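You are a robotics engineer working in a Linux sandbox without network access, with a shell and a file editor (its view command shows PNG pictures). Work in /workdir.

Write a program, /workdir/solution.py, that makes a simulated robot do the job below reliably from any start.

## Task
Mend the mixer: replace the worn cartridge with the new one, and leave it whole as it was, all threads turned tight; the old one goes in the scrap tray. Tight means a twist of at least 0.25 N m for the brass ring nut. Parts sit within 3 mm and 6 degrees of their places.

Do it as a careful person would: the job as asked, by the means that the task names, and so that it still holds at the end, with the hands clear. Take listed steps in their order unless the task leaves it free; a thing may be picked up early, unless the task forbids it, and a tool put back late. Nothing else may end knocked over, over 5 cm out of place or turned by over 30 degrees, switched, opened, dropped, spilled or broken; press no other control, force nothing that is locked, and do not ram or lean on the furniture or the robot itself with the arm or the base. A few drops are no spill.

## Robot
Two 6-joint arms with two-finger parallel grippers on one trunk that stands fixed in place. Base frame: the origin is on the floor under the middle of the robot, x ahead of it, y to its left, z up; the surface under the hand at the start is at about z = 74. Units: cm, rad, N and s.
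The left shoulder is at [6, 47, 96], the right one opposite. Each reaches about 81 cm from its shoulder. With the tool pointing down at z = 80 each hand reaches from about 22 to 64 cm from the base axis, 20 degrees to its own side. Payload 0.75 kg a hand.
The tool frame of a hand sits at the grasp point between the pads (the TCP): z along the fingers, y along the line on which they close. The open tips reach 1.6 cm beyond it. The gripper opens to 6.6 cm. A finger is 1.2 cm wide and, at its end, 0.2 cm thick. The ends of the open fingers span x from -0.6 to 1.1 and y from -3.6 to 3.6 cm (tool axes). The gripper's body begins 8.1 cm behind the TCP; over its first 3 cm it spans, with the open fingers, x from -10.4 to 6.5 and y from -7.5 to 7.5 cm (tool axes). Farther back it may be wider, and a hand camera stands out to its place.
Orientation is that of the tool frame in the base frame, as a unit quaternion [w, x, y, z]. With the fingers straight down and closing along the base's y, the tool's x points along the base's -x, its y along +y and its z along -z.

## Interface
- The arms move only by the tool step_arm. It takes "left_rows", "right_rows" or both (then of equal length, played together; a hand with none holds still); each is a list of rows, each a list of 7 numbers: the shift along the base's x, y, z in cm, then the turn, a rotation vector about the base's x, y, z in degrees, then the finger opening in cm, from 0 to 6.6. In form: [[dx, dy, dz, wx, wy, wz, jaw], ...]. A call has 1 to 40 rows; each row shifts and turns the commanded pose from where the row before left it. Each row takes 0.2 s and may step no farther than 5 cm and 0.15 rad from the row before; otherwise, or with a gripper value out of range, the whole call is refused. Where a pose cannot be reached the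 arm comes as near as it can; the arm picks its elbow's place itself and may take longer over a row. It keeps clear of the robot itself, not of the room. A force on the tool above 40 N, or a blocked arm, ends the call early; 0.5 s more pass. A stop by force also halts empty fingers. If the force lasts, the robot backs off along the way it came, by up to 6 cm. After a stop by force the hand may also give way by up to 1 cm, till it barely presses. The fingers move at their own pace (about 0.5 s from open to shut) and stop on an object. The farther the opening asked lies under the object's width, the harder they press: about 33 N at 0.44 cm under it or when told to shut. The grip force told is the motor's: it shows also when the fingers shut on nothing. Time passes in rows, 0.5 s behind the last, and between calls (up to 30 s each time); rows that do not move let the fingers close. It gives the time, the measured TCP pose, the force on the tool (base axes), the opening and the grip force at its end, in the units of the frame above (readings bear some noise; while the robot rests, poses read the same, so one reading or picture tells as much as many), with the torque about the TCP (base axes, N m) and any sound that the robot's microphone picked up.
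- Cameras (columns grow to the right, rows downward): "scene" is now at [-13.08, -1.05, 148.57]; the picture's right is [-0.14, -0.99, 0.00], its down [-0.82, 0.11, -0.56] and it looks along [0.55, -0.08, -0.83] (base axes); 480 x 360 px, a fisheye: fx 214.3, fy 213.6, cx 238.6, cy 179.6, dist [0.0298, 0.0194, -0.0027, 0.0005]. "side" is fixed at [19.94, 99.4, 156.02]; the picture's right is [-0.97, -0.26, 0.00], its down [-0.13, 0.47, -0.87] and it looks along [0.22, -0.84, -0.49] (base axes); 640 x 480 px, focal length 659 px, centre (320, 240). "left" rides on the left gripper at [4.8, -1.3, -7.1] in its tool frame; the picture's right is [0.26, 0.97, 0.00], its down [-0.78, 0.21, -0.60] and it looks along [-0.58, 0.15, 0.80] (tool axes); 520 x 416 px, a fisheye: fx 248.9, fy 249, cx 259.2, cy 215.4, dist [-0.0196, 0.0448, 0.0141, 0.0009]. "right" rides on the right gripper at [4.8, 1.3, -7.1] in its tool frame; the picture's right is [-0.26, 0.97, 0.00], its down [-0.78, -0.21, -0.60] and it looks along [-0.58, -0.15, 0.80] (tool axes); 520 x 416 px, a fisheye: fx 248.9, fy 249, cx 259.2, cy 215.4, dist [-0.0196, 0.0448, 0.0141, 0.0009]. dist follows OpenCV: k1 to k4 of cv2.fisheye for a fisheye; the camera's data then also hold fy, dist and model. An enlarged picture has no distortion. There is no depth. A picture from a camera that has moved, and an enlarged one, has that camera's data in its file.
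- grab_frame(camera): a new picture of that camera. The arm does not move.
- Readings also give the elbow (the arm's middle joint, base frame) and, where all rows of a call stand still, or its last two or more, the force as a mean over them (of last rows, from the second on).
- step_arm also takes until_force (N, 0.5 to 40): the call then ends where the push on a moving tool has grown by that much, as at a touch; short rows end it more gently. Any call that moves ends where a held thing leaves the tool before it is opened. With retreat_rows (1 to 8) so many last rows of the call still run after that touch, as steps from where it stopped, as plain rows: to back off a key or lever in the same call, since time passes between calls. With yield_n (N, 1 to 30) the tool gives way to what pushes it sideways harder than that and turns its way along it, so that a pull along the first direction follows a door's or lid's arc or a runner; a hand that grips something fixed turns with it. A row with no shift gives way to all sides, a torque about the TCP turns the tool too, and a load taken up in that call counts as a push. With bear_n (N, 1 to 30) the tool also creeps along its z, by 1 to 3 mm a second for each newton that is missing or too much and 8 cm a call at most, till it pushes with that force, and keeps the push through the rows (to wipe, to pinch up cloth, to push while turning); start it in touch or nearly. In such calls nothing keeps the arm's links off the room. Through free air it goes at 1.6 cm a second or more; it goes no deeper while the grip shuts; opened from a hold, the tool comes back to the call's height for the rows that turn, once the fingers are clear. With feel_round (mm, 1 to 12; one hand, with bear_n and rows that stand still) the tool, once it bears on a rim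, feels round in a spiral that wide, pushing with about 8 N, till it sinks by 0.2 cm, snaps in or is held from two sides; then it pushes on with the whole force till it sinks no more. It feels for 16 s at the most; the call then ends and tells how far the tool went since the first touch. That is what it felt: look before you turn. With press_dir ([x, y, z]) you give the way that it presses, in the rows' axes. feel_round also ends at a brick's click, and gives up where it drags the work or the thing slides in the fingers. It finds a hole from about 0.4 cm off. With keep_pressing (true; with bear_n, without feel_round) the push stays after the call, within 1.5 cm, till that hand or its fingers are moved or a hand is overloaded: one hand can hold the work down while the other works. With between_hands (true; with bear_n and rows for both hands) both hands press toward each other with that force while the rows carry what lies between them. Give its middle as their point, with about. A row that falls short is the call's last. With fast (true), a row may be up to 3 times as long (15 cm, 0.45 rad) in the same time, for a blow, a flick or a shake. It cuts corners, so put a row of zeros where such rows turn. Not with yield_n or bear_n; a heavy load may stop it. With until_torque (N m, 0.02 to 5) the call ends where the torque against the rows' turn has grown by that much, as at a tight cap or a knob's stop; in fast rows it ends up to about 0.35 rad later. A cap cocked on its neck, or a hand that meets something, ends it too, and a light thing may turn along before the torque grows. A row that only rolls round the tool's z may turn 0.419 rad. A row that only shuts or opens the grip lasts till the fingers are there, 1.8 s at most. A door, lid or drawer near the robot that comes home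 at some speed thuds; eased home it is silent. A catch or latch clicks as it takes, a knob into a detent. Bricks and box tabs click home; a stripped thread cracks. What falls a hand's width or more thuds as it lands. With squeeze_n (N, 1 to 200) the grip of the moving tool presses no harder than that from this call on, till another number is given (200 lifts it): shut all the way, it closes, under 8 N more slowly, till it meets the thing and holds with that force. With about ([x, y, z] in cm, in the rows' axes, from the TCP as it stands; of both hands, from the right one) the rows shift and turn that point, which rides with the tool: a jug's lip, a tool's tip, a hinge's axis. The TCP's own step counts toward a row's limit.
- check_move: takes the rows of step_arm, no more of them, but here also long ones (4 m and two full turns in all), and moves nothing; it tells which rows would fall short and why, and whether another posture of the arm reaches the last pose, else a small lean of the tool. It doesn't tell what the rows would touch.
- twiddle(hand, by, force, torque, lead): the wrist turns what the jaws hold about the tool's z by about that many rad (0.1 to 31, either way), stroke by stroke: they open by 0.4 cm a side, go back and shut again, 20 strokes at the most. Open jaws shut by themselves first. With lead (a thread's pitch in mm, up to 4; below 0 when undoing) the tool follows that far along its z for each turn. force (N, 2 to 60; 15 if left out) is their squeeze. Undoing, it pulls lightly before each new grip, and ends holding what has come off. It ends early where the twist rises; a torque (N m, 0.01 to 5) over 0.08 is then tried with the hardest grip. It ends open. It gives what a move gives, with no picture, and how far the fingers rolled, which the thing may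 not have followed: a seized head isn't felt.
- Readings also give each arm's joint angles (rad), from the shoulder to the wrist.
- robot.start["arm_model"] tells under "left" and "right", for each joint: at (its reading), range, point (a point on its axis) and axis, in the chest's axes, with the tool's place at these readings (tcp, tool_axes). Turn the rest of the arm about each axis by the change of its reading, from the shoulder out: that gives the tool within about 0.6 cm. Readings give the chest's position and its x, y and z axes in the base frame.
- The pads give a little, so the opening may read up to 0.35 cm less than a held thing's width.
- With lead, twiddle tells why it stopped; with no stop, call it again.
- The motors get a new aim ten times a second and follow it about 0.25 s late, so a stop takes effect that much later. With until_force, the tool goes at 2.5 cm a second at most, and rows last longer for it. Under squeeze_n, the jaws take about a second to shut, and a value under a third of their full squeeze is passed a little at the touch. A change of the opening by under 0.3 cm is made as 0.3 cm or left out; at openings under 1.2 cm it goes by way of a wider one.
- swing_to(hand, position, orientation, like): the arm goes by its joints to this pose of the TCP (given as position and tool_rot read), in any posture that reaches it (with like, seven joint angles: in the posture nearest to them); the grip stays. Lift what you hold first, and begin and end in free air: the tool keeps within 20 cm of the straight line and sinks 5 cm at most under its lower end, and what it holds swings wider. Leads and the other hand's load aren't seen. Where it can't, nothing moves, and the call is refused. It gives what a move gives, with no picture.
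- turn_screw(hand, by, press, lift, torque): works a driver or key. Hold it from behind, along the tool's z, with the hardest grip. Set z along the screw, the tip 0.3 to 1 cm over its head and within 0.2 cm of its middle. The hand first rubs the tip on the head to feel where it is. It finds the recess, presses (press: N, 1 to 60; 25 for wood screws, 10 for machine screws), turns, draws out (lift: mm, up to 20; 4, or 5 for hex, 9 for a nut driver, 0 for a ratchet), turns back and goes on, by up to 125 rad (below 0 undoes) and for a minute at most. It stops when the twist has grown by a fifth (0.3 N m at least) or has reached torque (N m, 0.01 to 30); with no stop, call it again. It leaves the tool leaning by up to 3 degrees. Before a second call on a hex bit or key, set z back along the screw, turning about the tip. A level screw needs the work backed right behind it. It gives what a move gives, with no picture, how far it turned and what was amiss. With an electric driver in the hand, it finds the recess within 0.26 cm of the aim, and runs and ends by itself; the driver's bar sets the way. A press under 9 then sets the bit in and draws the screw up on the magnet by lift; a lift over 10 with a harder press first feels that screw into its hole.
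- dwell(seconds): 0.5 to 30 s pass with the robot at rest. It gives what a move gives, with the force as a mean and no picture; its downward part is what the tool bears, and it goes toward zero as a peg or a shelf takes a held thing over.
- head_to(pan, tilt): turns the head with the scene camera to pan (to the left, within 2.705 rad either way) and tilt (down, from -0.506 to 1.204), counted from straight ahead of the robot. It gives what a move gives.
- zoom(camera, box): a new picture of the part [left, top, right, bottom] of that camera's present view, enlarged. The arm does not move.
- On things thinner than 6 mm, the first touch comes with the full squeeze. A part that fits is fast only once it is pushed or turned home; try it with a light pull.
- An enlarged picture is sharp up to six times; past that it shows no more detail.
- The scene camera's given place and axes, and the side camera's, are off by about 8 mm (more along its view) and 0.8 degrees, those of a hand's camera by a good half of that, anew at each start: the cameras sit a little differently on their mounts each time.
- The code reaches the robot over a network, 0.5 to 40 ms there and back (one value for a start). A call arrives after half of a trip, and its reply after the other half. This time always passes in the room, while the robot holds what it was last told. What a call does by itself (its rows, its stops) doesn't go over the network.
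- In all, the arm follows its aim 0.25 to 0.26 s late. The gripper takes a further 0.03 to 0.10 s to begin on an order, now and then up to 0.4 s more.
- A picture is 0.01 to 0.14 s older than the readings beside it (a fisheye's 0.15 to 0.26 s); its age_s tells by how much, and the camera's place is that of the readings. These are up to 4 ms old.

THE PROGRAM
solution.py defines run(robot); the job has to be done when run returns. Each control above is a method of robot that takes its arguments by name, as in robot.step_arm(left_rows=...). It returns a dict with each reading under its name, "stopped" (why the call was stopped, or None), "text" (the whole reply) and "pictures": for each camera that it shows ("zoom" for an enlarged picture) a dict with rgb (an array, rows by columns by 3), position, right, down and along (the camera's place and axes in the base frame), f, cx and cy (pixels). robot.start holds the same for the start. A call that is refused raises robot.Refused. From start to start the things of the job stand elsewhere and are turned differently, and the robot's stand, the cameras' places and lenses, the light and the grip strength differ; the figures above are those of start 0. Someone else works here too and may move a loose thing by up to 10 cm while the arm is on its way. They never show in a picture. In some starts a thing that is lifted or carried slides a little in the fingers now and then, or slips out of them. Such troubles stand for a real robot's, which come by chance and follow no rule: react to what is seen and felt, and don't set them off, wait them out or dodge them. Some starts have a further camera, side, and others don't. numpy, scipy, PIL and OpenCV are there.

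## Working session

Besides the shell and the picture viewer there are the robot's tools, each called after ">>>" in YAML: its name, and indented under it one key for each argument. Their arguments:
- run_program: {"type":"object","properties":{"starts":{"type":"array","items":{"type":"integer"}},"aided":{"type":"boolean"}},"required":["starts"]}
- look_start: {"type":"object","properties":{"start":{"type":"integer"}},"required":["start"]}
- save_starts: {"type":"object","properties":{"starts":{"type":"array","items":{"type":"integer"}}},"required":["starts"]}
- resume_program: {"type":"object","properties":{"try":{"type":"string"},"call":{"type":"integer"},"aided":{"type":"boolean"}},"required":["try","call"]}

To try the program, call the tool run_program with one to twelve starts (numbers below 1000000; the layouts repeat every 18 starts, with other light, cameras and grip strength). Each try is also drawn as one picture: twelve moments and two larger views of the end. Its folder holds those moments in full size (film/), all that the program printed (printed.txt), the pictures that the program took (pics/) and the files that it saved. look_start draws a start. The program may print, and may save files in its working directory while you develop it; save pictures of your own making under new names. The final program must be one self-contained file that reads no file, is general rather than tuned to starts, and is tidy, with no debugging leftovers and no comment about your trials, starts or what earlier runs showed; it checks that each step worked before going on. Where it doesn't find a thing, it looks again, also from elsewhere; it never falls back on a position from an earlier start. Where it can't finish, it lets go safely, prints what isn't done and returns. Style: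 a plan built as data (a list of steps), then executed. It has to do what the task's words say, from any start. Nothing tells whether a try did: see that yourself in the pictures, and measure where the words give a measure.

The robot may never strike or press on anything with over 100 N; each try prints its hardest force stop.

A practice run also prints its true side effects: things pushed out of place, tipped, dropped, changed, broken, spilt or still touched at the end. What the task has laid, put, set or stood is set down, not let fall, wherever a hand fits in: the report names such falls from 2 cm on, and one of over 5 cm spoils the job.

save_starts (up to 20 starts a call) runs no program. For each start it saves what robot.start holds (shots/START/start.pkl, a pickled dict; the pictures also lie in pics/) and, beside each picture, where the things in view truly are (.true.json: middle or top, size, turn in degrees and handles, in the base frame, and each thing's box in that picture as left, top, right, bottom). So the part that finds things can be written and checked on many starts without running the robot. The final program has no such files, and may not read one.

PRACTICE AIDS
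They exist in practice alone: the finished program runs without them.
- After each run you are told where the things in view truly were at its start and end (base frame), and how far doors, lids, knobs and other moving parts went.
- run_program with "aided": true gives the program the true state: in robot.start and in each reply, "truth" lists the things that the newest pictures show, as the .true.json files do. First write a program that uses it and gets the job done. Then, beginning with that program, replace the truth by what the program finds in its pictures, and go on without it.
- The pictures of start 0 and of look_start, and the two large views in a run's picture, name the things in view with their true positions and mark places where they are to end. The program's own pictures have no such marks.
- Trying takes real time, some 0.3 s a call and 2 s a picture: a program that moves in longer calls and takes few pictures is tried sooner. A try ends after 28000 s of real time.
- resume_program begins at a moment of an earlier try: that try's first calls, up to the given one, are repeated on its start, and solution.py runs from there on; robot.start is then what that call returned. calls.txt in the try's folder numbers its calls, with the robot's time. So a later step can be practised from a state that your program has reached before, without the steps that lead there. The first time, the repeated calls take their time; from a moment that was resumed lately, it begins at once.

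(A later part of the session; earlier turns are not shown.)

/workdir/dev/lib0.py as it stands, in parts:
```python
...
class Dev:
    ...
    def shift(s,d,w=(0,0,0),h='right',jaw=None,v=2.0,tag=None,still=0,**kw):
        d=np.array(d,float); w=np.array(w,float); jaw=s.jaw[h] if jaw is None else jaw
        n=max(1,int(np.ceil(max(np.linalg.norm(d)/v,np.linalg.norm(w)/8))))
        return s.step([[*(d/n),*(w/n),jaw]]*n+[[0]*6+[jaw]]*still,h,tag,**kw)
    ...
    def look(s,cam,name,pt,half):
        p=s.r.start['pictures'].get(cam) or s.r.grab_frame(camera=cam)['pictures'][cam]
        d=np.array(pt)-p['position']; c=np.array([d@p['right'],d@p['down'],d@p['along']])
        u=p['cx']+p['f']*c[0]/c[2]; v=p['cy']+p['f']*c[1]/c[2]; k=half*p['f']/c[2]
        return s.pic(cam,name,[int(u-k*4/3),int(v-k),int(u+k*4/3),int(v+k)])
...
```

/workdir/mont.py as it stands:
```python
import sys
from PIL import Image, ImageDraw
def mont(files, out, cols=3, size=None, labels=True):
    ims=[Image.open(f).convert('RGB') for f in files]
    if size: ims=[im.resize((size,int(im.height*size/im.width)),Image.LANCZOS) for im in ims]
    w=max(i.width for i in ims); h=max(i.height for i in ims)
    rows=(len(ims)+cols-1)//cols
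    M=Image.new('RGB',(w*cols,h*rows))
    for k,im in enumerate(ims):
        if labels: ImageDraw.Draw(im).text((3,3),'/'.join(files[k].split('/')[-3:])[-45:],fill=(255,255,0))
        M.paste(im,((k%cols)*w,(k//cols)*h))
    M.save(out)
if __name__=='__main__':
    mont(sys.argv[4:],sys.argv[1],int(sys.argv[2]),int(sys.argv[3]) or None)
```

```bash
cd /workdir; head -52 runs/004_start9/printed.txt | cut -c1-150; python3 mont.py /tmp/m.png 3 0 runs/004_start9/{a1,z1,a2,z2,z3,z4,z5,z6,j0}.png
```

```text
above: t=2.6 p=[ 46.77 -17.08  99.88] z=[  0.01  -0.36 -57.3 ] yaw=-34.7 F=[-14.6, -11.1, -5.6] T=[0.24, -0.28, 0.03] gap=6.6 gf=0.0 stop=None
zero: t=3.3 p=[ 46.8  -17.05  99.9 ] z=[  0.04  -0.25 -57.3 ] yaw=-34.7 F=[-14.8, -10.9, -5.5] T=[0.23, -0.25, 0.01] gap=6.6 gf=0.1 stop=None
zero: t=4.0 p=[ 46.81 -17.05  99.9 ] z=[  0.04  -0.25 -57.3 ] yaw=-34.7 F=[-14.0, -10.4, -4.4] T=[0.2, -0.29, 0.05] gap=6.6 gf=0.1 stop=None
above2: t=4.8 p=[ 46.99 -16.96  99.96] z=[  0.15  -0.29 -57.3 ] yaw=-34.9 F=[-13.5, -10.7, -5.7] T=[0.24, -0.27, 0.02] gap=6.6 gf=0.0 stop=None
above3: t=5.6 p=[ 47.04 -16.97 100.02] z=[ -0.18   0.18 -57.3 ] yaw=-35.1 F=[-15.1, -10.0, -5.8] T=[0.12, -0.33, 0.02] gap=6.6 gf=0.0 stop=None
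small [0.1 0.  0. ]: t=6.5 p=[ 47.05 -16.97 100.02] z=[ -0.22   0.07 -57.3 ] yaw=-35.3 F=[-11.7, -8.0, -4.7] T=[0.14, -0.05, 0.02] gap=6.6 gf=0.1 stop
small [0.1 0.  0. ]: t=7.2 p=[ 47.18 -16.96 100.07] z=[  0.07   0.22 -57.3 ] yaw=-35.3 F=[-15.8, -10.5, -6.5] T=[0.3, -0.25, -0.01] gap=6.6 gf=0.0 sto
small [0.1 0.  0. ]: t=7.9 p=[ 47.26 -16.93 100.02] z=[  0.07   0.22 -57.3 ] yaw=-35.3 F=[-16.2, -11.0, -6.0] T=[0.32, -0.23, 0.06] gap=6.6 gf=0.0 sto
small [0.1 0.  0. ]: t=8.6 p=[ 47.31 -16.93 100.07] z=[  0.07   0.22 -57.3 ] yaw=-35.3 F=[-16.0, -10.9, -5.0] T=[0.33, -0.23, 0.0] gap=6.6 gf=0.1 stop
small [0.1 0.  0. ]: t=9.3 p=[ 47.44 -16.93 100.07] z=[  0.07   0.22 -57.3 ] yaw=-35.4 F=[-16.2, -10.6, -6.4] T=[0.24, -0.19, -0.01] gap=6.6 gf=0.2 st
small [-0.1  0.   0. ]: t=10.0 p=[ 47.46 -16.94 100.05] z=[  0.03   0.11 -57.3 ] yaw=-35.4 F=[-7.1, -6.4, -2.4] T=[0.18, -0.09, -0.04] gap=6.6 gf=0.0 
small [-0.1  0.   0. ]: t=10.8 p=[ 47.47 -16.94 100.05] z=[  0.03   0.11 -57.3 ] yaw=-35.4 F=[-7.5, -5.5, -1.8] T=[0.16, -0.09, 0.01] gap=6.6 gf=0.0 s
small [-0.1  0.   0. ]: t=11.5 p=[ 47.46 -16.95 100.03] z=[  0.03   0.11 -57.3 ] yaw=-35.4 F=[7.3, 5.0, 4.9] T=[-0.03, 0.24, 0.0] gap=6.6 gf=0.0 stop=
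small [-0.1  0.   0. ]: t=12.2 p=[ 47.36 -17.04  99.72] z=[ -0.4   -0.11 -57.3 ] yaw=-35.4 F=[10.4, 6.7, 4.4] T=[-0.12, 0.39, -0.03] gap=6.6 gf=0.0 st
small [-0.1  0.   0. ]: t=12.9 p=[ 47.27 -17.1   99.4 ] z=[ -0.68  -0.26 -57.3 ] yaw=-35.4 F=[13.5, 10.5, 5.0] T=[-0.14, 0.33, 0.03] gap=6.6 gf=0.1 st
small [0.  0.1 0. ]: t=13.6 p=[ 47.24 -17.04  99.4 ] z=[ -0.69  -0.26 -57.3 ] yaw=-35.5 F=[4.9, 2.7, 0.2] T=[-0.02, 0.14, 0.0] gap=6.6 gf=0.1 stop=Non
small [0.  0.1 0. ]: t=14.3 p=[ 47.21 -16.91  99.48] z=[ -0.54  -0.19 -57.3 ] yaw=-35.5 F=[-8.4, -6.5, -5.7] T=[0.21, -0.17, 0.04] gap=6.6 gf=0.0 stop
small [0.  0.1 0. ]: t=15.0 p=[ 47.21 -16.9   99.51] z=[ -0.43  -0.22 -57.3 ] yaw=-35.5 F=[-8.7, -7.8, -5.1] T=[0.25, -0.2, 0.0] gap=6.6 gf=0.1 stop=N
small [0.  0.1 0. ]: t=15.8 p=[ 47.19 -16.78  99.69] z=[ -0.25  -0.04 -57.3 ] yaw=-35.5 F=[-11.0, -8.1, -6.3] T=[0.26, -0.24, 0.01] gap=6.6 gf=0.1 sto
small [0.  0.1 0. ]: t=16.5 p=[ 47.16 -16.63  99.85] z=[ -0.18   0.18 -57.3 ] yaw=-35.5 F=[-13.1, -9.0, -6.1] T=[0.3, -0.23, 0.02] gap=6.6 gf=0.0 stop
small [ 0.  -0.1  0. ]: t=17.2 p=[ 47.17 -16.62  99.86] z=[ -0.18   0.18 -57.3 ] yaw=-35.5 F=[-10.3, -7.2, -5.2] T=[0.28, -0.24, 0.02] gap=6.6 gf=0.1 
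small [ 0.  -0.1  0. ]: t=17.9 p=[ 47.17 -16.62  99.86] z=[ -0.18   0.18 -57.3 ] yaw=-35.5 F=[-4.7, -3.4, -1.4] T=[0.2, -0.14, 0.02] gap=6.6 gf=0.1 st
small [ 0.  -0.1  0. ]: t=18.6 p=[ 47.13 -16.65  99.76] z=[ -0.25  -0.04 -57.3 ] yaw=-35.5 F=[5.0, 3.4, 2.3] T=[0.02, 0.14, 0.0] gap=6.6 gf=0.1 stop=N
small [ 0.  -0.1  0. ]: t=19.3 p=[ 47.12 -16.67  99.73] z=[ -0.4   -0.11 -57.3 ] yaw=-35.4 F=[10.3, 8.1, 5.3] T=[-0.1, 0.21, 0.0] gap=6.6 gf=0.0 stop=
small [ 0.  -0.1  0. ]: t=20.1 p=[ 47.07 -16.73  99.53] z=[ -0.58  -0.3  -57.3 ] yaw=-35.4 F=[12.3, 9.5, 5.2] T=[-0.19, 0.37, 0.01] gap=6.6 gf=0.1 sto
small [0.  0.  0.1]: t=20.8 p=[ 47.05 -16.76  99.44] z=[ -0.68  -0.26 -57.3 ] yaw=-35.4 F=[12.8, 9.6, 5.0] T=[-0.15, 0.36, 0.01] gap=6.6 gf=0.0 stop=N
small [0.  0.  0.1]: t=21.5 p=[ 47.05 -16.77  99.44] z=[ -0.68  -0.26 -57.3 ] yaw=-35.4 F=[13.3, 10.3, 3.1] T=[0.0, 0.17, 0.02] gap=6.6 gf=0.1 stop=No
small [0.  0.  0.1]: t=22.2 p=[ 47.04 -16.9   99.49] z=[ -0.86  -0.45 -57.29] yaw=-35.4 F=[-5.0, -3.4, -6.7] T=[0.26, -0.24, 0.03] gap=6.6 gf=0.0 stop
small [0.  0.  0.1]: t=22.9 p=[ 47.03 -16.88  99.57] z=[ -0.86  -0.45 -57.29] yaw=-35.4 F=[-5.8, -3.3, -6.0] T=[0.26, -0.27, -0.02] gap=6.6 gf=0.0 sto
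small [0.  0.  0.1]: t=23.6 p=[ 47.02 -16.91  99.65] z=[ -0.86  -0.45 -57.29] yaw=-35.4 F=[-6.0, -4.6, -5.9] T=[0.26, -0.27, -0.01] gap=6.6 gf=0.0 sto
small [ 0.   0.  -0.1]: t=24.4 p=[ 47.08 -16.89  99.74] z=[ -0.72  -0.37 -57.29] yaw=-35.4 F=[-5.8, -5.4, -6.8] T=[0.27, -0.25, 0.0] gap=6.6 gf=0.2 st
small [ 0.   0.  -0.1]: t=25.1 p=[ 47.09 -16.88  99.75] z=[ -0.72  -0.37 -57.29] yaw=-35.4 F=[3.6, 3.2, 0.2] T=[-0.02, 0.15, -0.01] gap=6.6 gf=0.0 sto
small [ 0.   0.  -0.1]: t=25.8 p=[ 47.1  -16.88  99.75] z=[ -0.58  -0.3  -57.3 ] yaw=-35.4 F=[7.8, 5.3, 2.6] T=[-0.19, 0.34, -0.04] gap=6.6 gf=0.1 sto
small [ 0.   0.  -0.1]: t=26.5 p=[ 47.11 -16.87  99.74] z=[ -0.51  -0.08 -57.3 ] yaw=-35.4 F=[10.0, 8.3, 4.1] T=[-0.19, 0.36, 0.04] gap=6.6 gf=0.0 sto
small [ 0.   0.  -0.1]: t=27.2 p=[ 47.14 -16.85  99.61] z=[ -0.54  -0.19 -57.3 ] yaw=-35.4 F=[10.4, 8.4, 5.9] T=[-0.17, 0.29, -0.02] gap=6.6 gf=0.0 st
rot [1. 0. 0.]: t=27.9 p=[ 47.18 -16.9   99.15] z=[ -0.83   0.03 -57.29] yaw=-35.4 F=[16.7, 12.7, 4.3] T=[-0.31, 0.22, 0.0] gap=6.6 gf=0.1 stop=None
rot [1. 0. 0.]: t=28.7 p=[ 47.22 -16.86  98.92] z=[ -0.95   0.78 -57.29] yaw=-35.4 F=[18.1, 14.2, 4.5] T=[-0.3, 0.24, -0.02] gap=6.6 gf=0.3 stop=None
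rot [1. 0. 0.]: t=29.4 p=[ 47.2  -16.94  98.88] z=[ -1.12   2.16 -57.25] yaw=-35.3 F=[18.8, 13.7, 4.0] T=[-0.26, 0.23, 0.01] gap=6.6 gf=0.0 stop=None
rot [-1.  0.  0.]: t=30.1 p=[ 47.16 -17.1   98.91] z=[ -1.25   1.72 -57.26] yaw=-35.4 F=[-1.0, -1.8, -6.2] T=[0.32, -0.24, 0.0] gap=6.6 gf=0.0 stop=No
rot [-1.  0.  0.]: t=30.8 p=[ 47.17 -17.14  99.45] z=[ -0.66   0.93 -57.29] yaw=-35.4 F=[-7.4, -5.7, -4.9] T=[0.34, -0.23, 0.02] gap=6.6 gf=0.1 stop=N
rot [-1.  0.  0.]: t=31.5 p=[ 47.1  -17.18 100.1 ] z=[ -0.18   0.18 -57.3 ] yaw=-35.4 F=[-14.8, -10.9, -5.0] T=[0.32, -0.22, 0.04] gap=6.6 gf=0.0 stop
rot [0. 1. 0.]: t=32.2 p=[ 47.08 -17.1  100.04] z=[ -0.98  -0.05 -57.29] yaw=-35.4 F=[-15.7, -11.5, -6.0] T=[0.12, -0.36, -0.03] gap=6.6 gf=0.0 stop=N
rot [0. 1. 0.]: t=33.0 p=[ 46.98 -17.03 100.13] z=[ -1.85  -0.13 -57.27] yaw=-35.4 F=[-15.3, -11.3, -6.9] T=[0.16, -0.37, -0.03] gap=6.6 gf=0.1 stop=N
rot [0. 1. 0.]: t=33.8 p=[ 47.   -17.05 100.13] z=[ -2.83   0.18 -57.23] yaw=-35.3 F=[-15.7, -10.7, -6.8] T=[0.11, -0.36, -0.06] gap=6.6 gf=0.2 stop=N
rot [ 0. -1.  0.]: t=34.5 p=[ 47.15 -16.95 100.14] z=[ -2.54   0.33 -57.24] yaw=-35.3 F=[4.8, 4.0, 4.9] T=[-0.12, 0.36, 0.03] gap=6.6 gf=0.0 stop=None
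rot [ 0. -1.  0.]: t=35.2 p=[ 47.25 -16.98  99.28] z=[ -2.02  -0.32 -57.26] yaw=-35.3 F=[15.9, 11.4, 4.0] T=[-0.05, 0.34, 0.01] gap=6.6 gf=0.1 stop=No
rot [ 0. -1.  0.]: t=35.9 p=[ 47.26 -17.03  98.88] z=[ -1.08  -0.74 -57.29] yaw=-35.3 F=[19.7, 14.7, 3.5] T=[-0.14, 0.38, 0.01] gap=6.6 gf=0.0 stop=No
rot [0. 0. 1.]: t=36.6 p=[ 47.26 -17.03  98.88] z=[ -1.07  -0.75 -57.29] yaw=-34.6 F=[8.7, 5.9, -0.7] T=[0.08, -0.04, 0.0] gap=6.6 gf=0.0 stop=None
rot [0. 0. 1.]: t=37.4 p=[ 47.24 -17.04  98.9 ] z=[ -1.07  -0.75 -57.29] yaw=-33.9 F=[3.9, 3.3, -4.7] T=[0.23, -0.26, -0.03] gap=6.6 gf=0.0 stop=None
rot [0. 0. 1.]: t=38.1 p=[ 47.24 -17.04  98.93] z=[ -1.17  -0.73 -57.28] yaw=-32.9 F=[-1.8, -2.3, -6.2] T=[0.27, -0.25, -0.01] gap=6.6 gf=0.0 stop=Non
rot [ 0.  0. -1.]: t=38.8 p=[ 47.24 -17.04  98.96] z=[ -1.06  -0.76 -57.29] yaw=-33.2 F=[-2.0, -2.8, -6.4] T=[0.25, -0.24, 0.03] gap=6.6 gf=0.1 stop=N
rot [ 0.  0. -1.]: t=39.5 p=[ 47.25 -17.03  98.99] z=[ -1.04  -0.64 -57.29] yaw=-34.3 F=[-2.7, -1.4, -5.4] T=[0.28, -0.24, 0.04] gap=6.6 gf=0.1 stop=N
```

View /tmp/m.png

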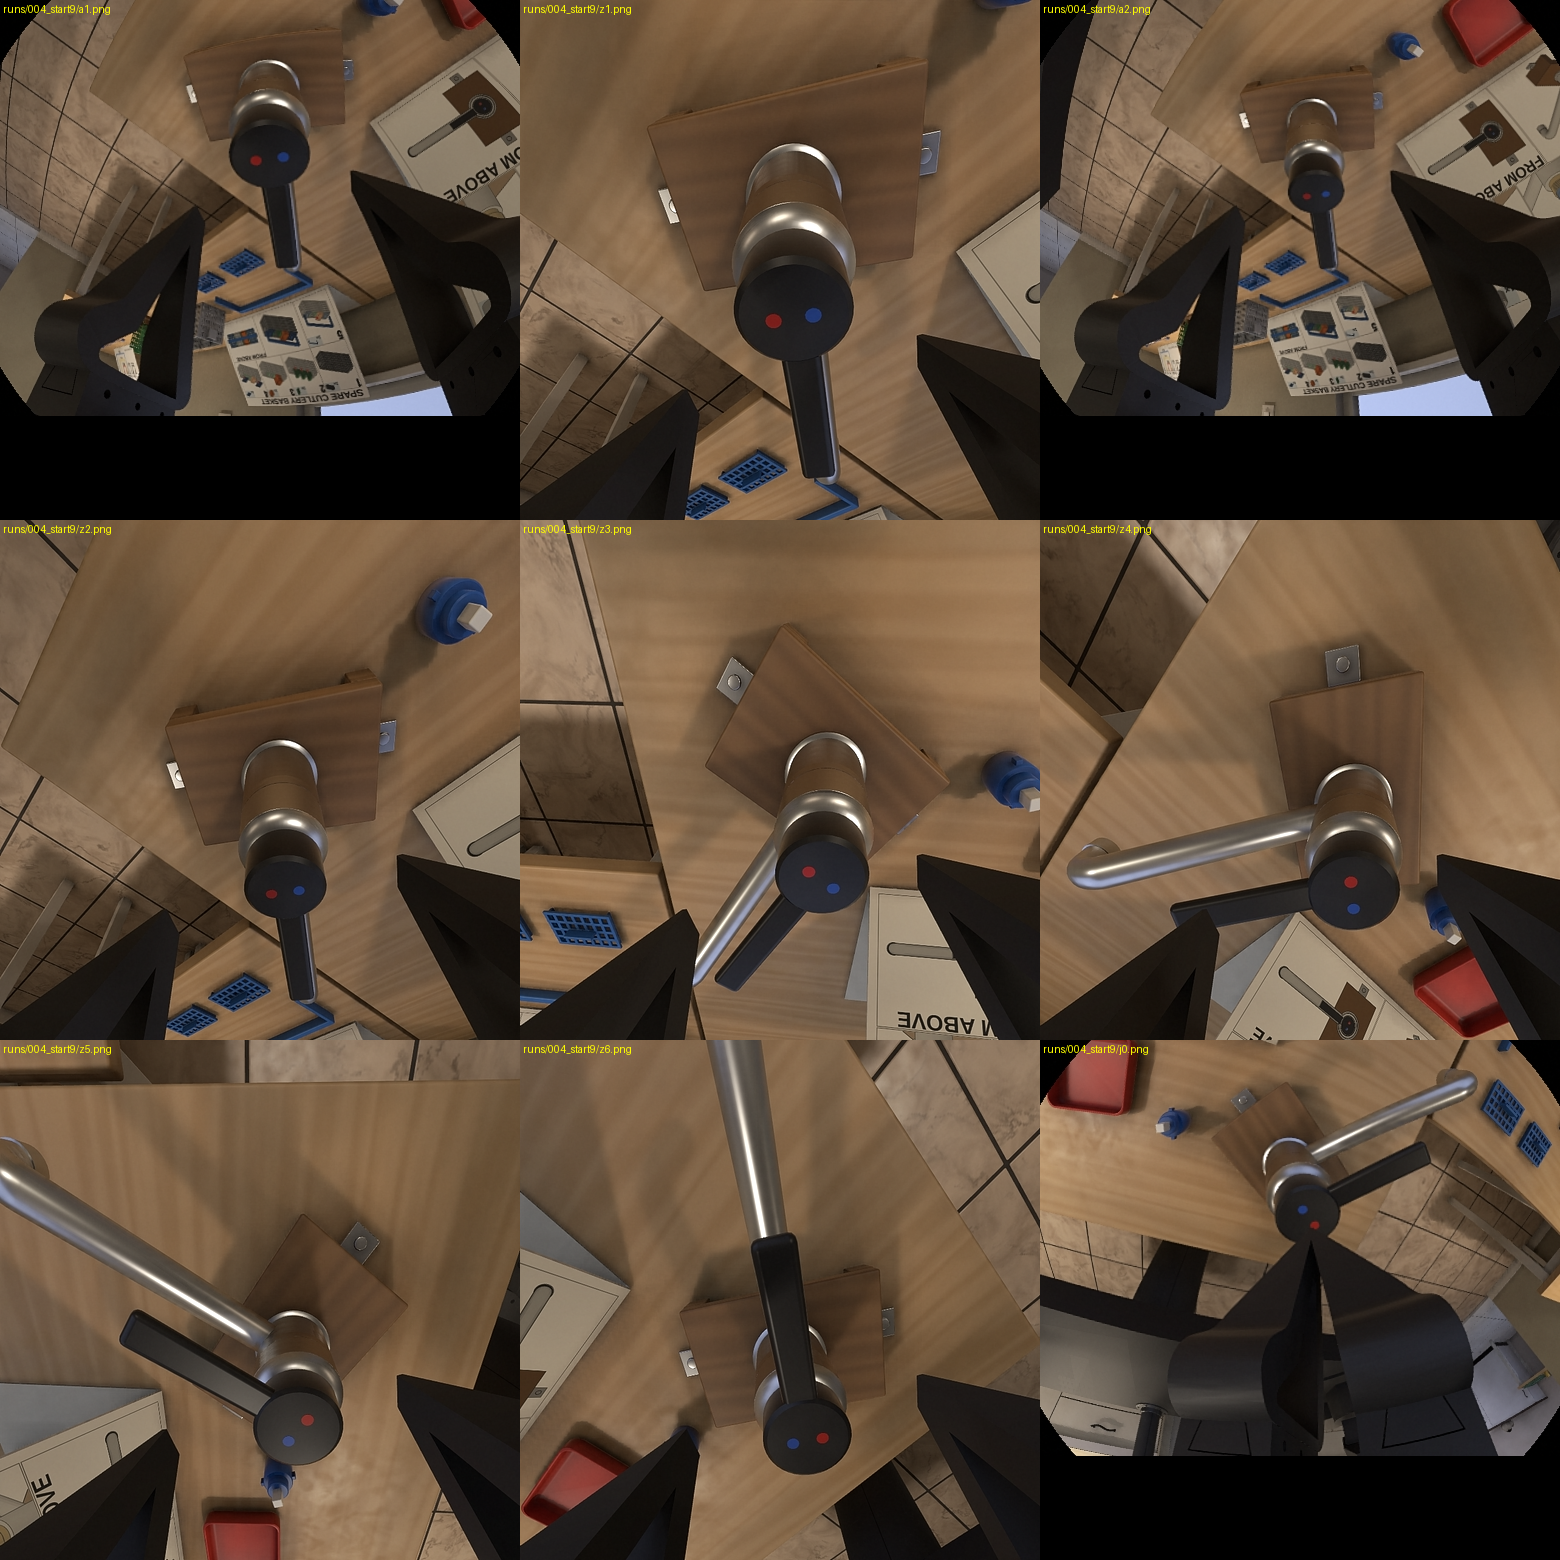

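```bash
cd /workdir; cat > dev/s1.py <<'EOF'
def run(robot):
    D=Dev(robot)
    m=np.array(D.truth['dome cover']['centre'])
    c=np.array(D.truth['new cartridge']['centre'])
    D.shift([-10,-15,5])
    D.shift([-5,15,5],h='left')
    D.look('side','s0',[m[0]+3,m[1]-2,84],13)
    D.look('side','s1',[m[0],m[1],77],7)
    D.look('side','s2',[m[0]+2,m[1]-1,89],6)
    D.look('side','s3',c,5)
EOF
cat dev/lib0.py dev/s1.py > solution.py
```

```text
(no output)
```

>>> run_program:
  starts: [9,17,4]
  aided: true

```text
start 9: the program ran to its end; ended at 6 s after 6 calls; force stops 0; side effects: none; picture: runs/005_start9/film.png
truly, at the start (base frame, cm): new cartridge middle [47.6, -2.9, 77.4], turned 107.0 degrees; dome cover middle [47.0, -17.0, 87.2], turned -125.0 degrees; mixer lever middle [49.6, -18.8, 91.4], turned -125.0 degrees; scrap tray top [51.5, 9.3, 74.4], turned -88.0 degrees; scrap tray middle [51.5, 9.3, 75.2], turned -88.0 degrees
truly, at the end (base frame, cm): new cartridge middle [47.6, -2.9, 77.4], turned 107.0 degrees; dome cover middle [47.0, -17.0, 87.2], turned -125.0 degrees; mixer lever middle [49.6, -18.8, 91.4], turned -125.0 degrees; scrap tray top [51.5, 9.3, 74.4], turned -88.0 degrees

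start 17: the program ran to its end; ended at 6 s after 6 calls; force stops 0; side effects: none; picture: runs/005_start17/film.png
truly, at the start (base frame, cm): new cartridge middle [29.0, -8.5, 77.4], turned 59.0 degrees; dome cover middle [42.0, -12.0, 87.2], turned -125.0 degrees; mixer lever middle [44.6, -13.8, 91.4], turned -125.0 degrees; scrap tray top [43.9, 7.4, 74.4], turned 71.0 degrees; scrap tray middle [43.9, 7.4, 75.2], turned 71.0 degrees
truly, at the end (base frame, cm): new cartridge middle [29.0, -8.5, 77.4], turned 59.0 degrees; dome cover middle [42.0, -12.0, 87.2], turned -125.0 degrees; mixer lever middle [44.6, -13.8, 91.4], turned -125.0 degrees; scrap tray top [43.9, 7.4, 74.4], turned 71.0 degrees

start 4: the program ran to its end; ended at 6 s after 6 calls; force stops 0; side effects: none; picture: runs/005_start4/film.png
truly, at the start (base frame, cm): new cartridge middle [33.8, 0.0, 77.4], turned -139.0 degrees; dome cover middle [42.0, -12.0, 87.2], turned -125.0 degrees; mixer lever middle [44.6, -13.8, 91.4], turned -125.0 degrees; scrap tray top [48.1, 7.8, 74.4], turned -122.0 degrees; scrap tray middle [48.1, 7.8, 75.2], turned -122.0 degrees
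truly, at the end (base frame, cm): new cartridge middle [33.8, 0.0, 77.4], turned -139.0 degrees; dome cover middle [42.0, -12.0, 87.2], turned -125.0 degrees; mixer lever middle [44.6, -13.8, 91.4], turned -125.0 degrees; scrap tray top [48.1, 7.8, 74.4], turned -122.0 degrees
```

```bash
cd /workdir; python3 mont.py /tmp/m.png 3 0 runs/005_start9/{s0,s1,s2}.png runs/005_start17/{s0,s1,s3}.png runs/005_start4/{s0,s1,s3}.png
```

```text
(no output)
```

View /tmp/m.png

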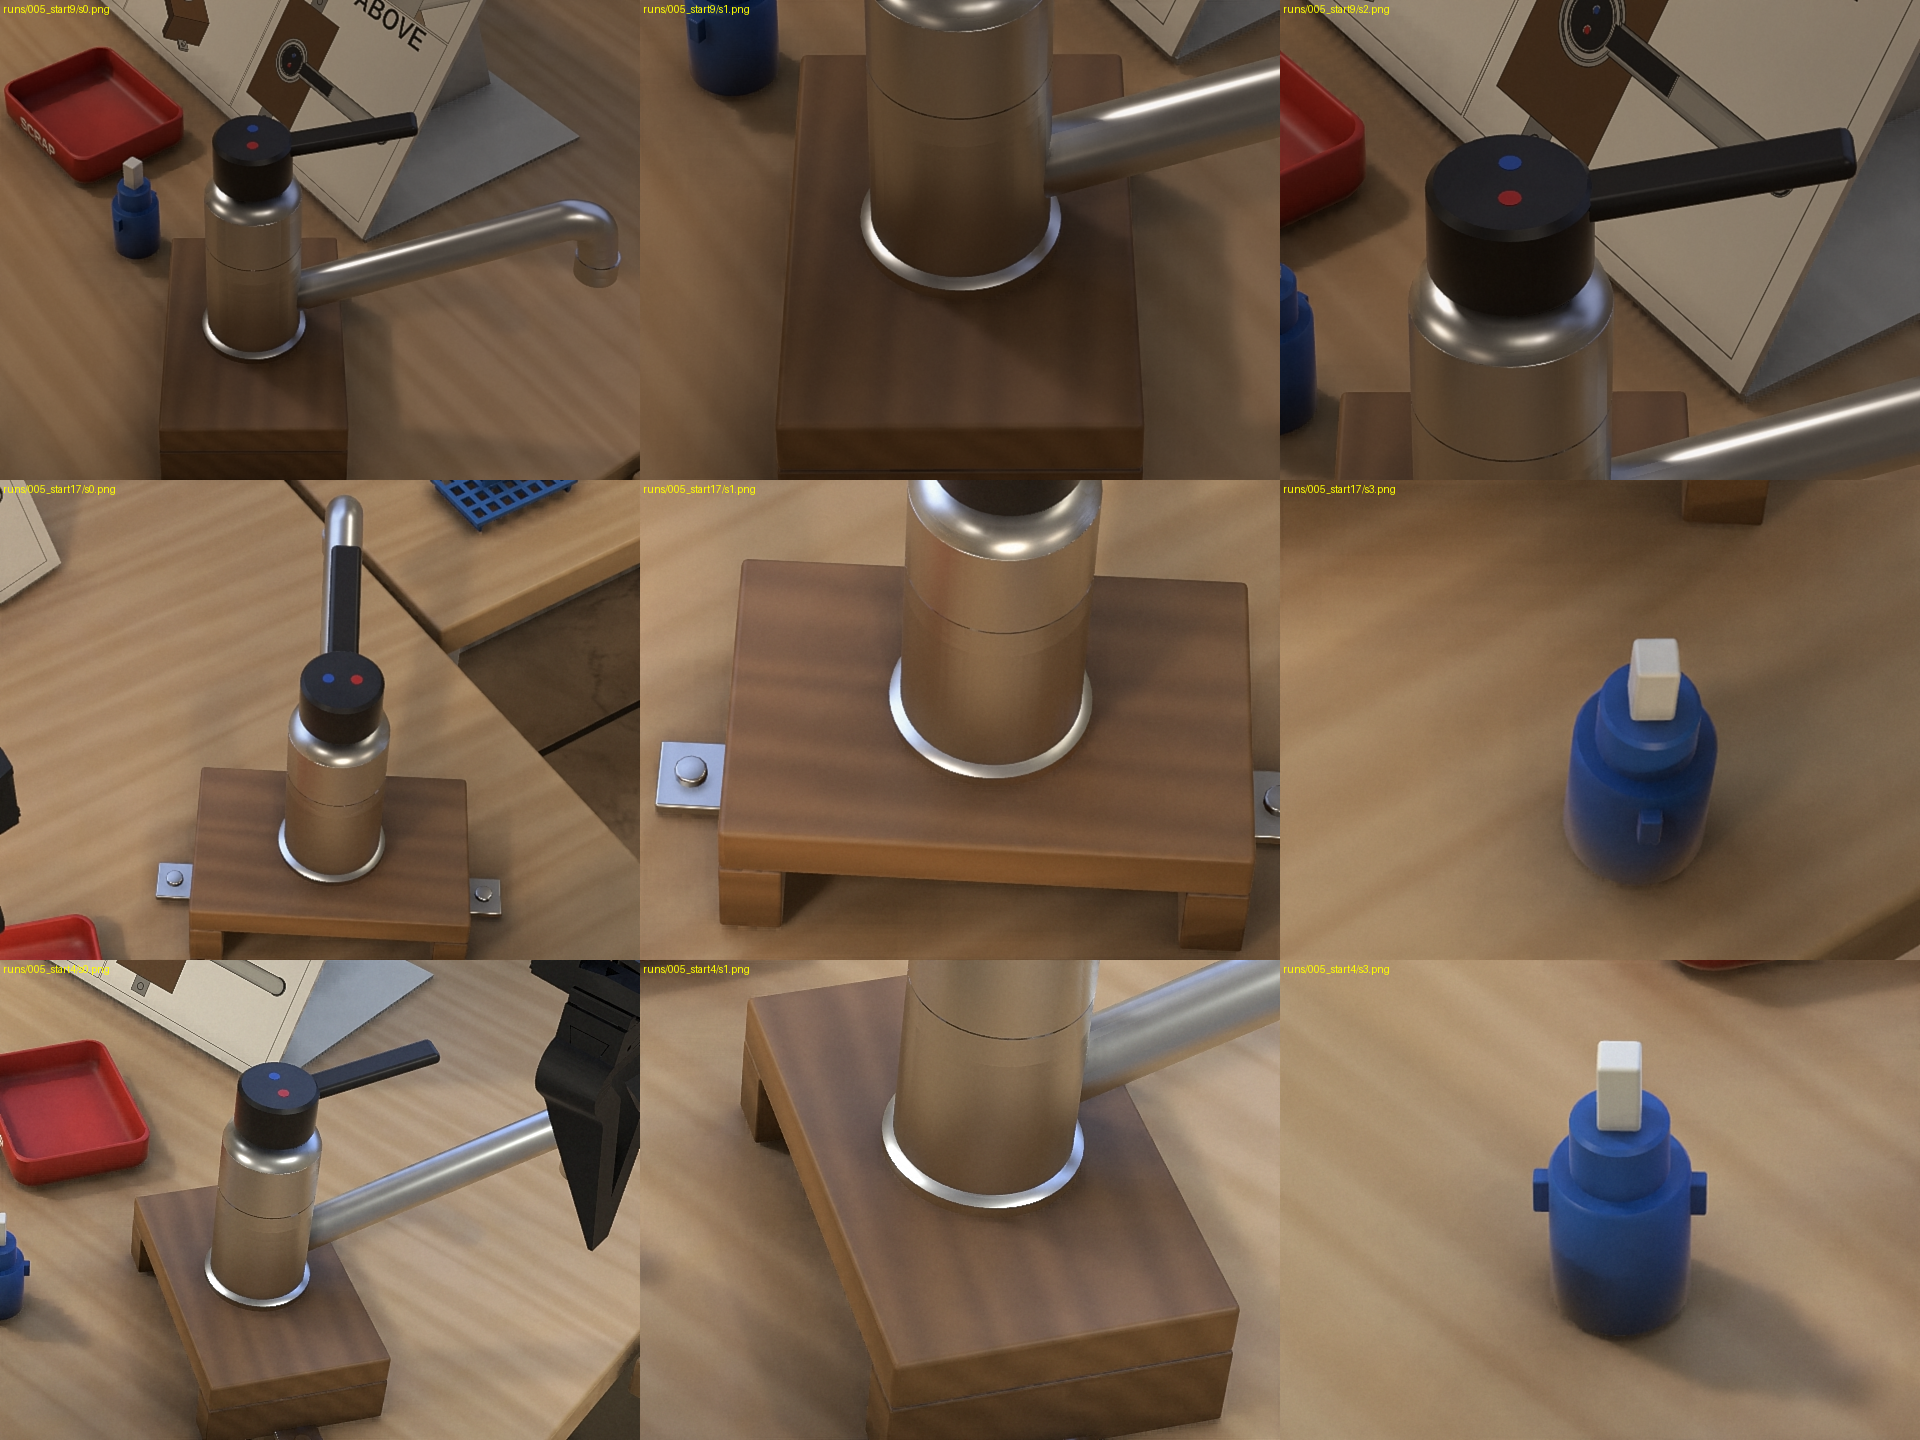

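```bash
cd /workdir; cat > dev/ba1.py <<'EOF'
import numpy as np,pickle
from scipy.optimize import least_squares
from scipy.spatial.transform import Rotation as Rot
np.set_printoptions(precision=3,suppress=True,linewidth=150)
M={9:(47,-17),17:(42,-12),4:(42,-12)}
obs=[('005_start9/s0',9,'s9',{'mm':(160,430),'pm':(348,429),'mp':(173,238),'pp':(337,239),'b':(252.5,128.5),'r':(252.5,145.5)}),
('005_start9/s1',9,'s9',{'mm':(137,429),'pm':(503,428),'mp':(161,55),'pp':(482,55)}),
('005_start9/s2',9,'s9',{'b':(229.5,162.5),'r':(229.5,198),'mp':(61,392),'pp':(407,392)}),
('005_start17/s0',17,'s17',{'pp':(201,287),'pm':(466,300),'mp':(190,432),'mm':(469,445),'b':(328,198),'r':(357,199.5),'Bp':(174.5,397),'Bm':(483.5,412)}),
('005_start17/s1',17,'s17',{'pp':(102,80),'pm':(608,103),'mp':(79,355),'mm':(613,382),'0mp':(79,444),'0mm':(602,470),'Bp':(51,288)}),
('005_start4/s0',4,'s4',{'mp':(134,237),'mm':(210,430),'pm':(390,398),'b':(274,116),'r':(283.5,133)}),
('005_start4/s1',4,'s4',{'mp':(108,38),'mm':(254,408),'pm':(600,347),'0pm':(580,457),'0mp':(101,143)}),
('004_start9/z2',9,'z2',{'mm':(167,207),'mp':(382,165),'pp':(375,299),'pm':(203,325),'r':(271,374),'b':(299,370),'Bp':(385,218)}),
('004_start9/z1',9,'z1',{'mm':(128,126),'mp':(407,61),'pp':(392,257),'pm':(183,291),'r':(253,320),'b':(293,315),'Bp':(406,155)}),
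('004_start9/z3',9,'z3',{'mm':(266,104),'pm':(186,245),'mp':(429,262),'r':(288,352),'b':(313,368),'Bm':(214,161)}),
('004_start9/z4',9,'z4',{'pm':(230,183),'mm':(383,152),'mp':(379,362),'r':(311,362),'b':(313,389),'Bm':(303,144)}),
('004_start9/z6',9,'z6',{'pp':(161,272),'pm':(359,229),'mm':(365,353),'mp':(196,387),'r':(302,398),'b':(273,403)}),
]
cams=sorted({o[2] for o in obs})
P={o[0]:pickle.load(open('runs/'+o[0]+'.pkl','rb'))['pic'] for o in obs}
Rm=Rot.from_euler('z',-35,degrees=True).as_matrix()
def pts(g):
    bx,bx2,by,zt,dx,dy,zh,yb,zb=g
    d={'b':(dx,dy,zh),'r':(dx,-dy,zh),'Bp':(0,yb,zb),'Bm':(0,-yb,zb)}
    for a,x in(('p',bx),('m',-bx2)):
        for b,y in(('p',by),('m',-by)): d[a+b]=(x,y,zt); d['0'+a+b]=(x,y,74)
    return d
def res(x):
    d=pts(x[:9]); r=[]
    for f,s,c,o in obs:
        e=x[9+6*cams.index(c):][:6]; p=P[f]
        R=Rot.from_rotvec(np.radians(e[3:])).as_matrix()@np.array([p['right'],p['down'],p['along']]).T
        for k,uv in o.items():
            q=R.T@(Rm@d[k]+[*M[s],0]-p['position']-e[:3])
            r+=[p['cx']+p['f']*q[0]/q[2]-uv[0],p['cy']+p['f']*q[1]/q[2]-uv[1]]
    for i,c in enumerate(cams):
        e=x[9+6*i:][:6]; r+=list(e/([.8]*3+[.8]*3 if c[0]=='s' else [1]*3+[4]*3))
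    return np.array(r)
x=least_squares(res,np.r_[5,5,7,78,0,.7,92,8,74.4,np.zeros(6*len(cams))])
print(x.x[:9],np.std(x.fun))
for i,c in enumerate(cams): print(c,x.x[9+6*i:][:6])
pickle.dump({c:x.x[9+6*i:][:6] for i,c in enumerate(cams)},open('/tmp/ba1.pkl','wb'))
EOF
python3 dev/ba1.py
```

```text
[ 5.046  4.864  7.455 78.465  0.128  0.712 92.06   8.707 74.805] 0.8035475205426794
s17 [ 0.407  0.258 -0.418  0.168 -0.465 -0.237]
s4 [ 0.001 -0.247 -0.    -0.121  0.33   0.268]
s9 [-0.099 -0.21   0.254  0.491 -0.03  -0.368]
z1 [-1.715  0.862 -0.993 -7.278 -4.315  4.993]
z2 [-1.868  0.978 -1.046 -7.111 -5.076  4.645]
z3 [-1.408 -0.385 -0.537 -6.781 -5.146  5.442]
z4 [-0.228 -0.912  0.152 -5.942 -4.407  4.726]
z6 [ 1.456  0.732  0.663 -6.001 -2.858  3.867]
```

```bash
cd /workdir
cat > dev/vis0.py <<'EOF'
import numpy as np, cv2
from scipy.spatial.transform import Rotation as Rot
from scipy.optimize import least_squares
def unit(v): return v/np.linalg.norm(v,axis=-1,keepdims=True)
class Cam:
    def __init__(s,p):
        s.p=p; s.rgb=p['rgb']; s.f=np.array([p['f'],p.get('fy',p['f'])]); s.c=np.array([p['cx'],p['cy']])-0.5
        s.k=p['dist'] if p.get('model')=='fisheye' else None
        U,_,V=np.linalg.svd(np.array([p['right'],p['down'],p['along']]).T); s.R=U@V; s.t=np.array(p['position'],float)
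        s.img=cv2.GaussianBlur(np.log(p['rgb'].astype(np.float32)+25),(0,0),0.6)
    def px(s,P,R=None,t=None):
        R=s.R if R is None else R; t=s.t if t is None else t
        q=(np.asarray(P,float)-t)@R
        if s.k is None: return s.c+s.f*q[...,:2]/np.maximum(q[...,2:],1e-3)
        r=np.maximum(np.linalg.norm(q[...,:2],axis=-1,keepdims=True),1e-9); th=np.arctan2(r,q[...,2:]); t2=th*th
        return s.c+s.f*q[...,:2]/r*th*(1+t2*(s.k[0]+t2*(s.k[1]+t2*(s.k[2]+t2*s.k[3]))))
    def ray(s,uv):
        m=(np.asarray(uv,float)-s.c)/s.f
        if s.k is None: return unit(np.concatenate([m,np.ones_like(m[...,:1])],-1))
        d=np.maximum(np.linalg.norm(m,axis=-1,keepdims=True),1e-9); th=d.copy()
        for i in range(12):
            t2=th*th; th=th-(th*(1+t2*(s.k[0]+t2*(s.k[1]+t2*(s.k[2]+t2*s.k[3]))))-d)/(1+t2*(3*s.k[0]+t2*(5*s.k[1]+t2*(7*s.k[2]+t2*9*s.k[3]))))
        return np.concatenate([m/d*np.sin(th),np.cos(th)],-1)
def seg(a,b,n):
    a,b=np.array(a,float),np.array(b,float); k=(np.arange(n)+.5)[:,None]/n
    return a+(b-a)*k,np.tile(unit(b-a),(n,1))
def arc(r,z,a0,a1,n,c=(0,0)):
    a=a0+(a1-a0)*(np.arange(n)+.5)/n
    return np.c_[c[0]+r*np.cos(a),c[1]+r*np.sin(a),np.full(n,z)],np.c_[-np.sin(a),np.cos(a),0*a]
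def flank(a,b,r,eye,sg,n):
    a,b=np.array(a,float),np.array(b,float); d=unit(b-a); e=eye-a; e=e-d*(e@d); L=np.linalg.norm(e); e/=L
    c=min(r/L,1); o=r*(e*c+sg*np.cross(d,e)*np.sqrt(1-c*c))
    return seg(a+o,b+o,n)
def hid_cyl(P,eye,a,b,r):
    a,b=np.array(a,float),np.array(b,float); L=np.linalg.norm(b-a); d=(b-a)/L
    o=P-a; v=eye-P; oz=o@d; vz=v@d; o2=o-oz[:,None]*d; v2=v-vz[:,None]*d
    A=(v2*v2).sum(1)+1e-12; B=(o2*v2).sum(1); C=(o2*o2).sum(1)-r*r; D=B*B-A*C; q=np.sqrt(np.maximum(D,0))
    vz=np.where(abs(vz)<1e-9,1e-9,vz); z0,z1=-oz/vz,(L-oz)/vz
    lo=np.maximum(np.maximum((-B-q)/A,np.minimum(z0,z1)),0.0); hi=np.minimum(np.minimum((-B+q)/A,np.maximum(z0,z1)),1)
    return (D>0)&(hi>lo)
def profile(cam,uv,nrm,L,step=0.5,tw=2):
    s=np.arange(-L-1,L+1.01,step); tg=np.c_[-nrm[:,1],nrm[:,0]]; acc=0
    for k in range(-tw,tw+1):
        q=(uv+k*tg)[:,None,:]+s[None,:,None]*nrm[:,None,:]
        acc=acc+cv2.remap(cam.img,q[...,0].astype(np.float32),q[...,1].astype(np.float32),cv2.INTER_LINEAR,borderMode=cv2.BORDER_REPLICATE)
    acc/=2*tw+1; m=int(round(0.5/step))
    return s[m:-m],acc[:,2*m:]-acc[:,:-2*m]
def find(cam,uv,nrm,L,thr=0.015):
    s,g=profile(cam,uv,nrm,L); g=np.linalg.norm(g,axis=2)/1.73
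    pk=(g[:,1:-1]>=g[:,:-2])&(g[:,1:-1]>g[:,2:])
    sc=pk*g[:,1:-1]*np.exp(-(s[1:-1]/L)**2); i=sc.argmax(1)+1; n=np.arange(len(uv))
    a,b,c=g[n,i-1],g[n,i],g[n,i+1]; d=s[i]+0.25*(a-c)/np.minimum(a-2*b+c,-1e-9)
    h,w=cam.rgb.shape[:2]
    ok=(sc.max(1)>thr)&(uv[:,0]>3)&(uv[:,1]>3)&(uv[:,0]<w-4)&(uv[:,1]<h-4)
    return np.where(ok,d,0),ok,b
def normals(cam,P,T,R,t):
    uv=cam.px(P,R,t); d=unit(cam.px(P+0.01*T,R,t)-uv+1e-12); return uv,np.c_[d[:,1],-d[:,0]]
EOF
cat > dev/geo1.py <<'EOF'
import sys,pickle; sys.path.insert(0,'/workdir/dev')
from vis0 import *
np.set_printoptions(precision=3,suppress=True,linewidth=150)
G=dict(bx=5,by=7.5,zt=78.5,rf=2.95,zf=78.55,zfi=78.8,zd=85.2,rh=2.1,zh=91.95,sz0=81.0,ssl=0.5,sr=1.1,lw=0.7,lz=91.5,lsl=0.25)
def model(g,eye):
    bx,by,zt=g['bx'],g['by'],g['zt']; E={}
    az=np.arctan2(eye[1],eye[0])
    for n,a,b in(('xp',(bx,-by),(bx,by)),('xm',(-bx,by),(-bx,-by)),('yp',(bx,by),(-bx,by)),('ym',(-bx,-by),(bx,-by))):
        E[n]=seg((*a,zt),(*b,zt),30)
    E['fl']=arc(g['rf'],g['zf'],az-1.7,az+1.7,30)
    E['fli']=arc(2.6,g['zfi'],az-1.0,az+1.0,20)
    E['hub']=arc(g['rh'],g['zh'],az+1.7,az+4.58,30)
    for sg in(1,-1):
        E[f'body{sg}']=flank((0,0,79.5),(0,0,88),2.6,eye,sg,16)
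        E[f'hubs{sg}']=flank((0,0,89.8),(0,0,91.7),g['rh'],eye,sg,6)
        E[f'sp{sg}']=flank((3.5,0,g['sz0']+3.5*g['ssl']),(14,0,g['sz0']+14*g['ssl']),g['sr'],eye,sg,30)
    return E
def vis(P,eye,g,n):
    h=hid_cyl(P,eye,(0,0,78.5),(0,0,88.6),2.55)|hid_cyl(P,eye,(0,0,89),(0,0,91.9),2.05)|hid_cyl(P,eye,(2,0,91.2),(8.5,0,93),0.9)
    if not n.startswith('sp'): h|=hid_cyl(P,eye,(0,0,g['sz0']),(17,0,g['sz0']+17*g['ssl']),1.3)
    return ~h
Rm=Rot.from_euler('z',-35,degrees=True).as_matrix()
M={9:(47,-17,0),17:(42,-12,0),4:(42,-12,0)}
e0=pickle.load(open('/tmp/ba1.pkl','rb'))
V=[(f'005_start{s}/s{k}',s,f's{s}') for s in(9,17,4) for k in range(3)]+[(f'004_start9/z{k}',9,f'z{k}') for k in(1,2,3,4,6)]
names=sorted(e0); C={v[0]:Cam(pickle.load(open('runs/'+v[0]+'.pkl','rb'))['pic']) for v in V}
def pose(v,e):
    c=C[v[0]]; return Rm.T@Rot.from_rotvec(np.radians(e[3:])).as_matrix()@c.R,Rm.T@(c.t+e[:3]-M[v[1]])
def draw(g,E,out):
    ims=[]
    for v in V:
        c=C[v[0]]; R,t=pose(v,E[v[2]]); im=np.zeros((520,640,3),np.uint8); im[:c.rgb.shape[0],:c.rgb.shape[1]]=c.rgb
        for n,(P,T) in model(g,t).items():
            for u in c.px(P[vis(P,t,g,n)],R,t): cv2.circle(im,tuple(int(a) for a in np.round(u*16)),16,(0,255,0),-1,cv2.LINE_AA,4)
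        ims.append(im)
    sel=[0,2,4,6,9,12]
    cv2.imwrite(out,np.vstack([np.hstack([ims[i] for i in sel[:3]]),np.hstack([ims[i] for i in sel[3:]])])[...,::-1])
if __name__=='__main__':
    # spout from picked axis points
    v=V[0]; R,t=pose(v,e0[v[2]]); c=C[v[0]]
    for uv in((330,283),(540,224),(572,217),(598,240),(597,270),(300,142),(412,123)):
        d=R@c.ray(uv); print(uv,t+d*(-t[1]/d[1]))
    draw(G,e0,'/tmp/m.png')
EOF
python3 dev/geo1.py
```

```text
(330, 283) [ 4.338  0.    81.789]
(540, 224) [15.522  0.    86.024]
(572, 217) [17.187  0.    86.509]
(598, 240) [18.767  0.    84.865]
(597, 270) [18.965  0.    82.676]
(300, 142) [ 2.598  0.    91.682]
(412, 123) [ 8.321  0.    92.887]
```

```bash
cd /workdir; cat > dev/geo2.py <<'EOF'
from geo1 import *
G.update(sz0=80.15,ssl=0.379)
keys=['bx','by','zt','rf','zf','zfi','rh','zh','sz0','ssl','sr']
x=np.r_[[G[k] for k in keys],np.concatenate([e0[n] for n in names])]; nk=len(keys)
def un(x): return dict(G,**dict(zip(keys,x[:nk]))),{n:x[nk+6*i:][:6] for i,n in enumerate(names)}
for L in(6,4,3,2,2):
    g,E=un(x); O=[]
    for v in V:
        c=C[v[0]]; R,t=pose(v,E[v[2]]); o={}
        for n,(P,T) in model(g,t).items():
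            uv,nr=normals(c,P,T,R,t); d,ok,st=find(c,uv,nr,L); ok&=vis(P,t,g,n); o[n]=(uv+d[:,None]*nr,nr,ok)
        O.append(o)
    def res(x,rep=False):
        g,E=un(x); r=[]; S={}
        for v,o in zip(V,O):
            c=C[v[0]]; R,t=pose(v,E[v[2]])
            for n,(P,T) in model(g,t).items():
                uv,nr,ok=o[n]; d=((c.px(P,R,t)-uv)*nr).sum(1)[ok]; r.append(d)
                if rep and len(d)>3: S.setdefault(n,[]).append(f'{np.median(d):5.1f}')
        for n in names: r.append(E[n]/([.8]*6 if n[0]=='s' else [3]*3+[10]*3))
        if rep:
            for n in S: print(n,' '.join(S[n]))
        return np.concatenate(r)
    x=least_squares(res,x,loss='soft_l1',f_scale=0.5,max_nfev=15).x
    print(L,{k:round(float(a),3) for k,a in zip(keys,x)})
res(x,True); g,E=un(x)
for n in names: print(n,E[n])
draw(g,E,'/tmp/m.png')
EOF
cd dev; python3 -c "
import os; os.chdir('/workdir'); import sys; sys.path.insert(0,'dev'); exec(open('dev/geo2.py').read())"
```

```text
6 {'bx': 4.998, 'by': 7.502, 'zt': 78.367, 'rf': 2.871, 'zf': 78.442, 'zfi': 78.448, 'rh': 2.086, 'zh': 91.831, 'sz0': 80.259, 'ssl': 0.356, 'sr': 1.097}
4 {'bx': 4.978, 'by': 7.475, 'zt': 78.407, 'rf': 2.867, 'zf': 78.497, 'zfi': 78.478, 'rh': 2.089, 'zh': 91.793, 'sz0': 80.297, 'ssl': 0.357, 'sr': 1.094}
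3 {'bx': 4.977, 'by': 7.474, 'zt': 78.443, 'rf': 2.873, 'zf': 78.51, 'zfi': 78.521, 'rh': 2.09, 'zh': 91.819, 'sz0': 80.335, 'ssl': 0.357, 'sr': 1.095}
2 {'bx': 4.975, 'by': 7.473, 'zt': 78.43, 'rf': 2.878, 'zf': 78.488, 'zfi': 78.517, 'rh': 2.09, 'zh': 91.798, 'sz0': 80.315, 'ssl': 0.358, 'sr': 1.096}
2 {'bx': 4.973, 'by': 7.474, 'zt': 78.467, 'rf': 2.885, 'zf': 78.531, 'zfi': 78.557, 'rh': 2.09, 'zh': 91.843, 'sz0': 80.35, 'ssl': 0.358, 'sr': 1.096}
xp   0.1   0.2  -0.0   0.0   0.0  -0.2  -0.3  -0.5  -0.2  -0.2   0.3  -0.1
xm   0.1   0.0   0.4   0.2  -0.1  -0.0  -0.6   0.1   0.2   0.1   0.2  -0.2
yp  -0.1  -0.0   0.0   0.1   0.1   0.0  -0.0  -0.0  -0.1   0.1   0.0  -0.2  -1.6   0.2
ym   0.0  -0.5   0.1  -0.0   0.4  -0.3  -0.0   0.1  -0.1  -0.0   0.2
fl  -0.0   0.1  -0.4  -0.4   0.2   0.7   0.1  -0.7  -0.0   0.2   0.3
fli   0.1  -0.4   1.1   0.6   0.2  -0.3  -0.7  -1.5  -1.2  -0.9  -0.7
body1  -0.1  -0.3  -0.0  -0.2  -0.2  -0.1   0.2  -0.0   0.4   0.1   0.0   0.6   0.1   0.0
sp1  -0.2  -0.0  -0.1  -0.0   0.1  -0.0   0.2   0.1
body-1   0.0   0.0   0.0   0.1   0.2   0.2  -0.1  -0.4  -0.4  -0.1  -0.3  -0.2  -0.1  -0.1
hubs-1   0.3  -0.3   0.5  -0.1   0.1   0.0  -0.1   0.1  -0.3   0.8  -0.1
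sp-1  -0.1   0.1   0.1  -0.0   0.0  -0.1  -0.3  -0.3  -0.1  -0.1  -0.1   0.1   0.0
hub  -0.2   0.1   0.1  -0.3   0.1  -0.1
hubs1  -0.4   0.0   0.0   0.8   0.2  -0.1  -0.0  -0.7   0.4
s17 [ 0.631  0.302 -0.439  0.136 -0.329 -0.243]
s4 [-0.432 -0.143  0.4   -0.233  0.311  0.213]
s9 [-0.527 -0.052  0.159  0.439 -0.262 -0.473]
z1 [-1.787  0.874 -1.116 -7.13  -4.281  4.827]
z2 [-1.912  0.979 -1.242 -6.961 -5.12   4.471]
z3 [-1.423 -0.258 -0.636 -6.746 -4.834  4.981]
z4 [-0.103 -0.559  0.008 -6.655 -4.015  5.048]
z6 [ 1.185  0.979  0.484 -6.454 -3.281  3.945]
```

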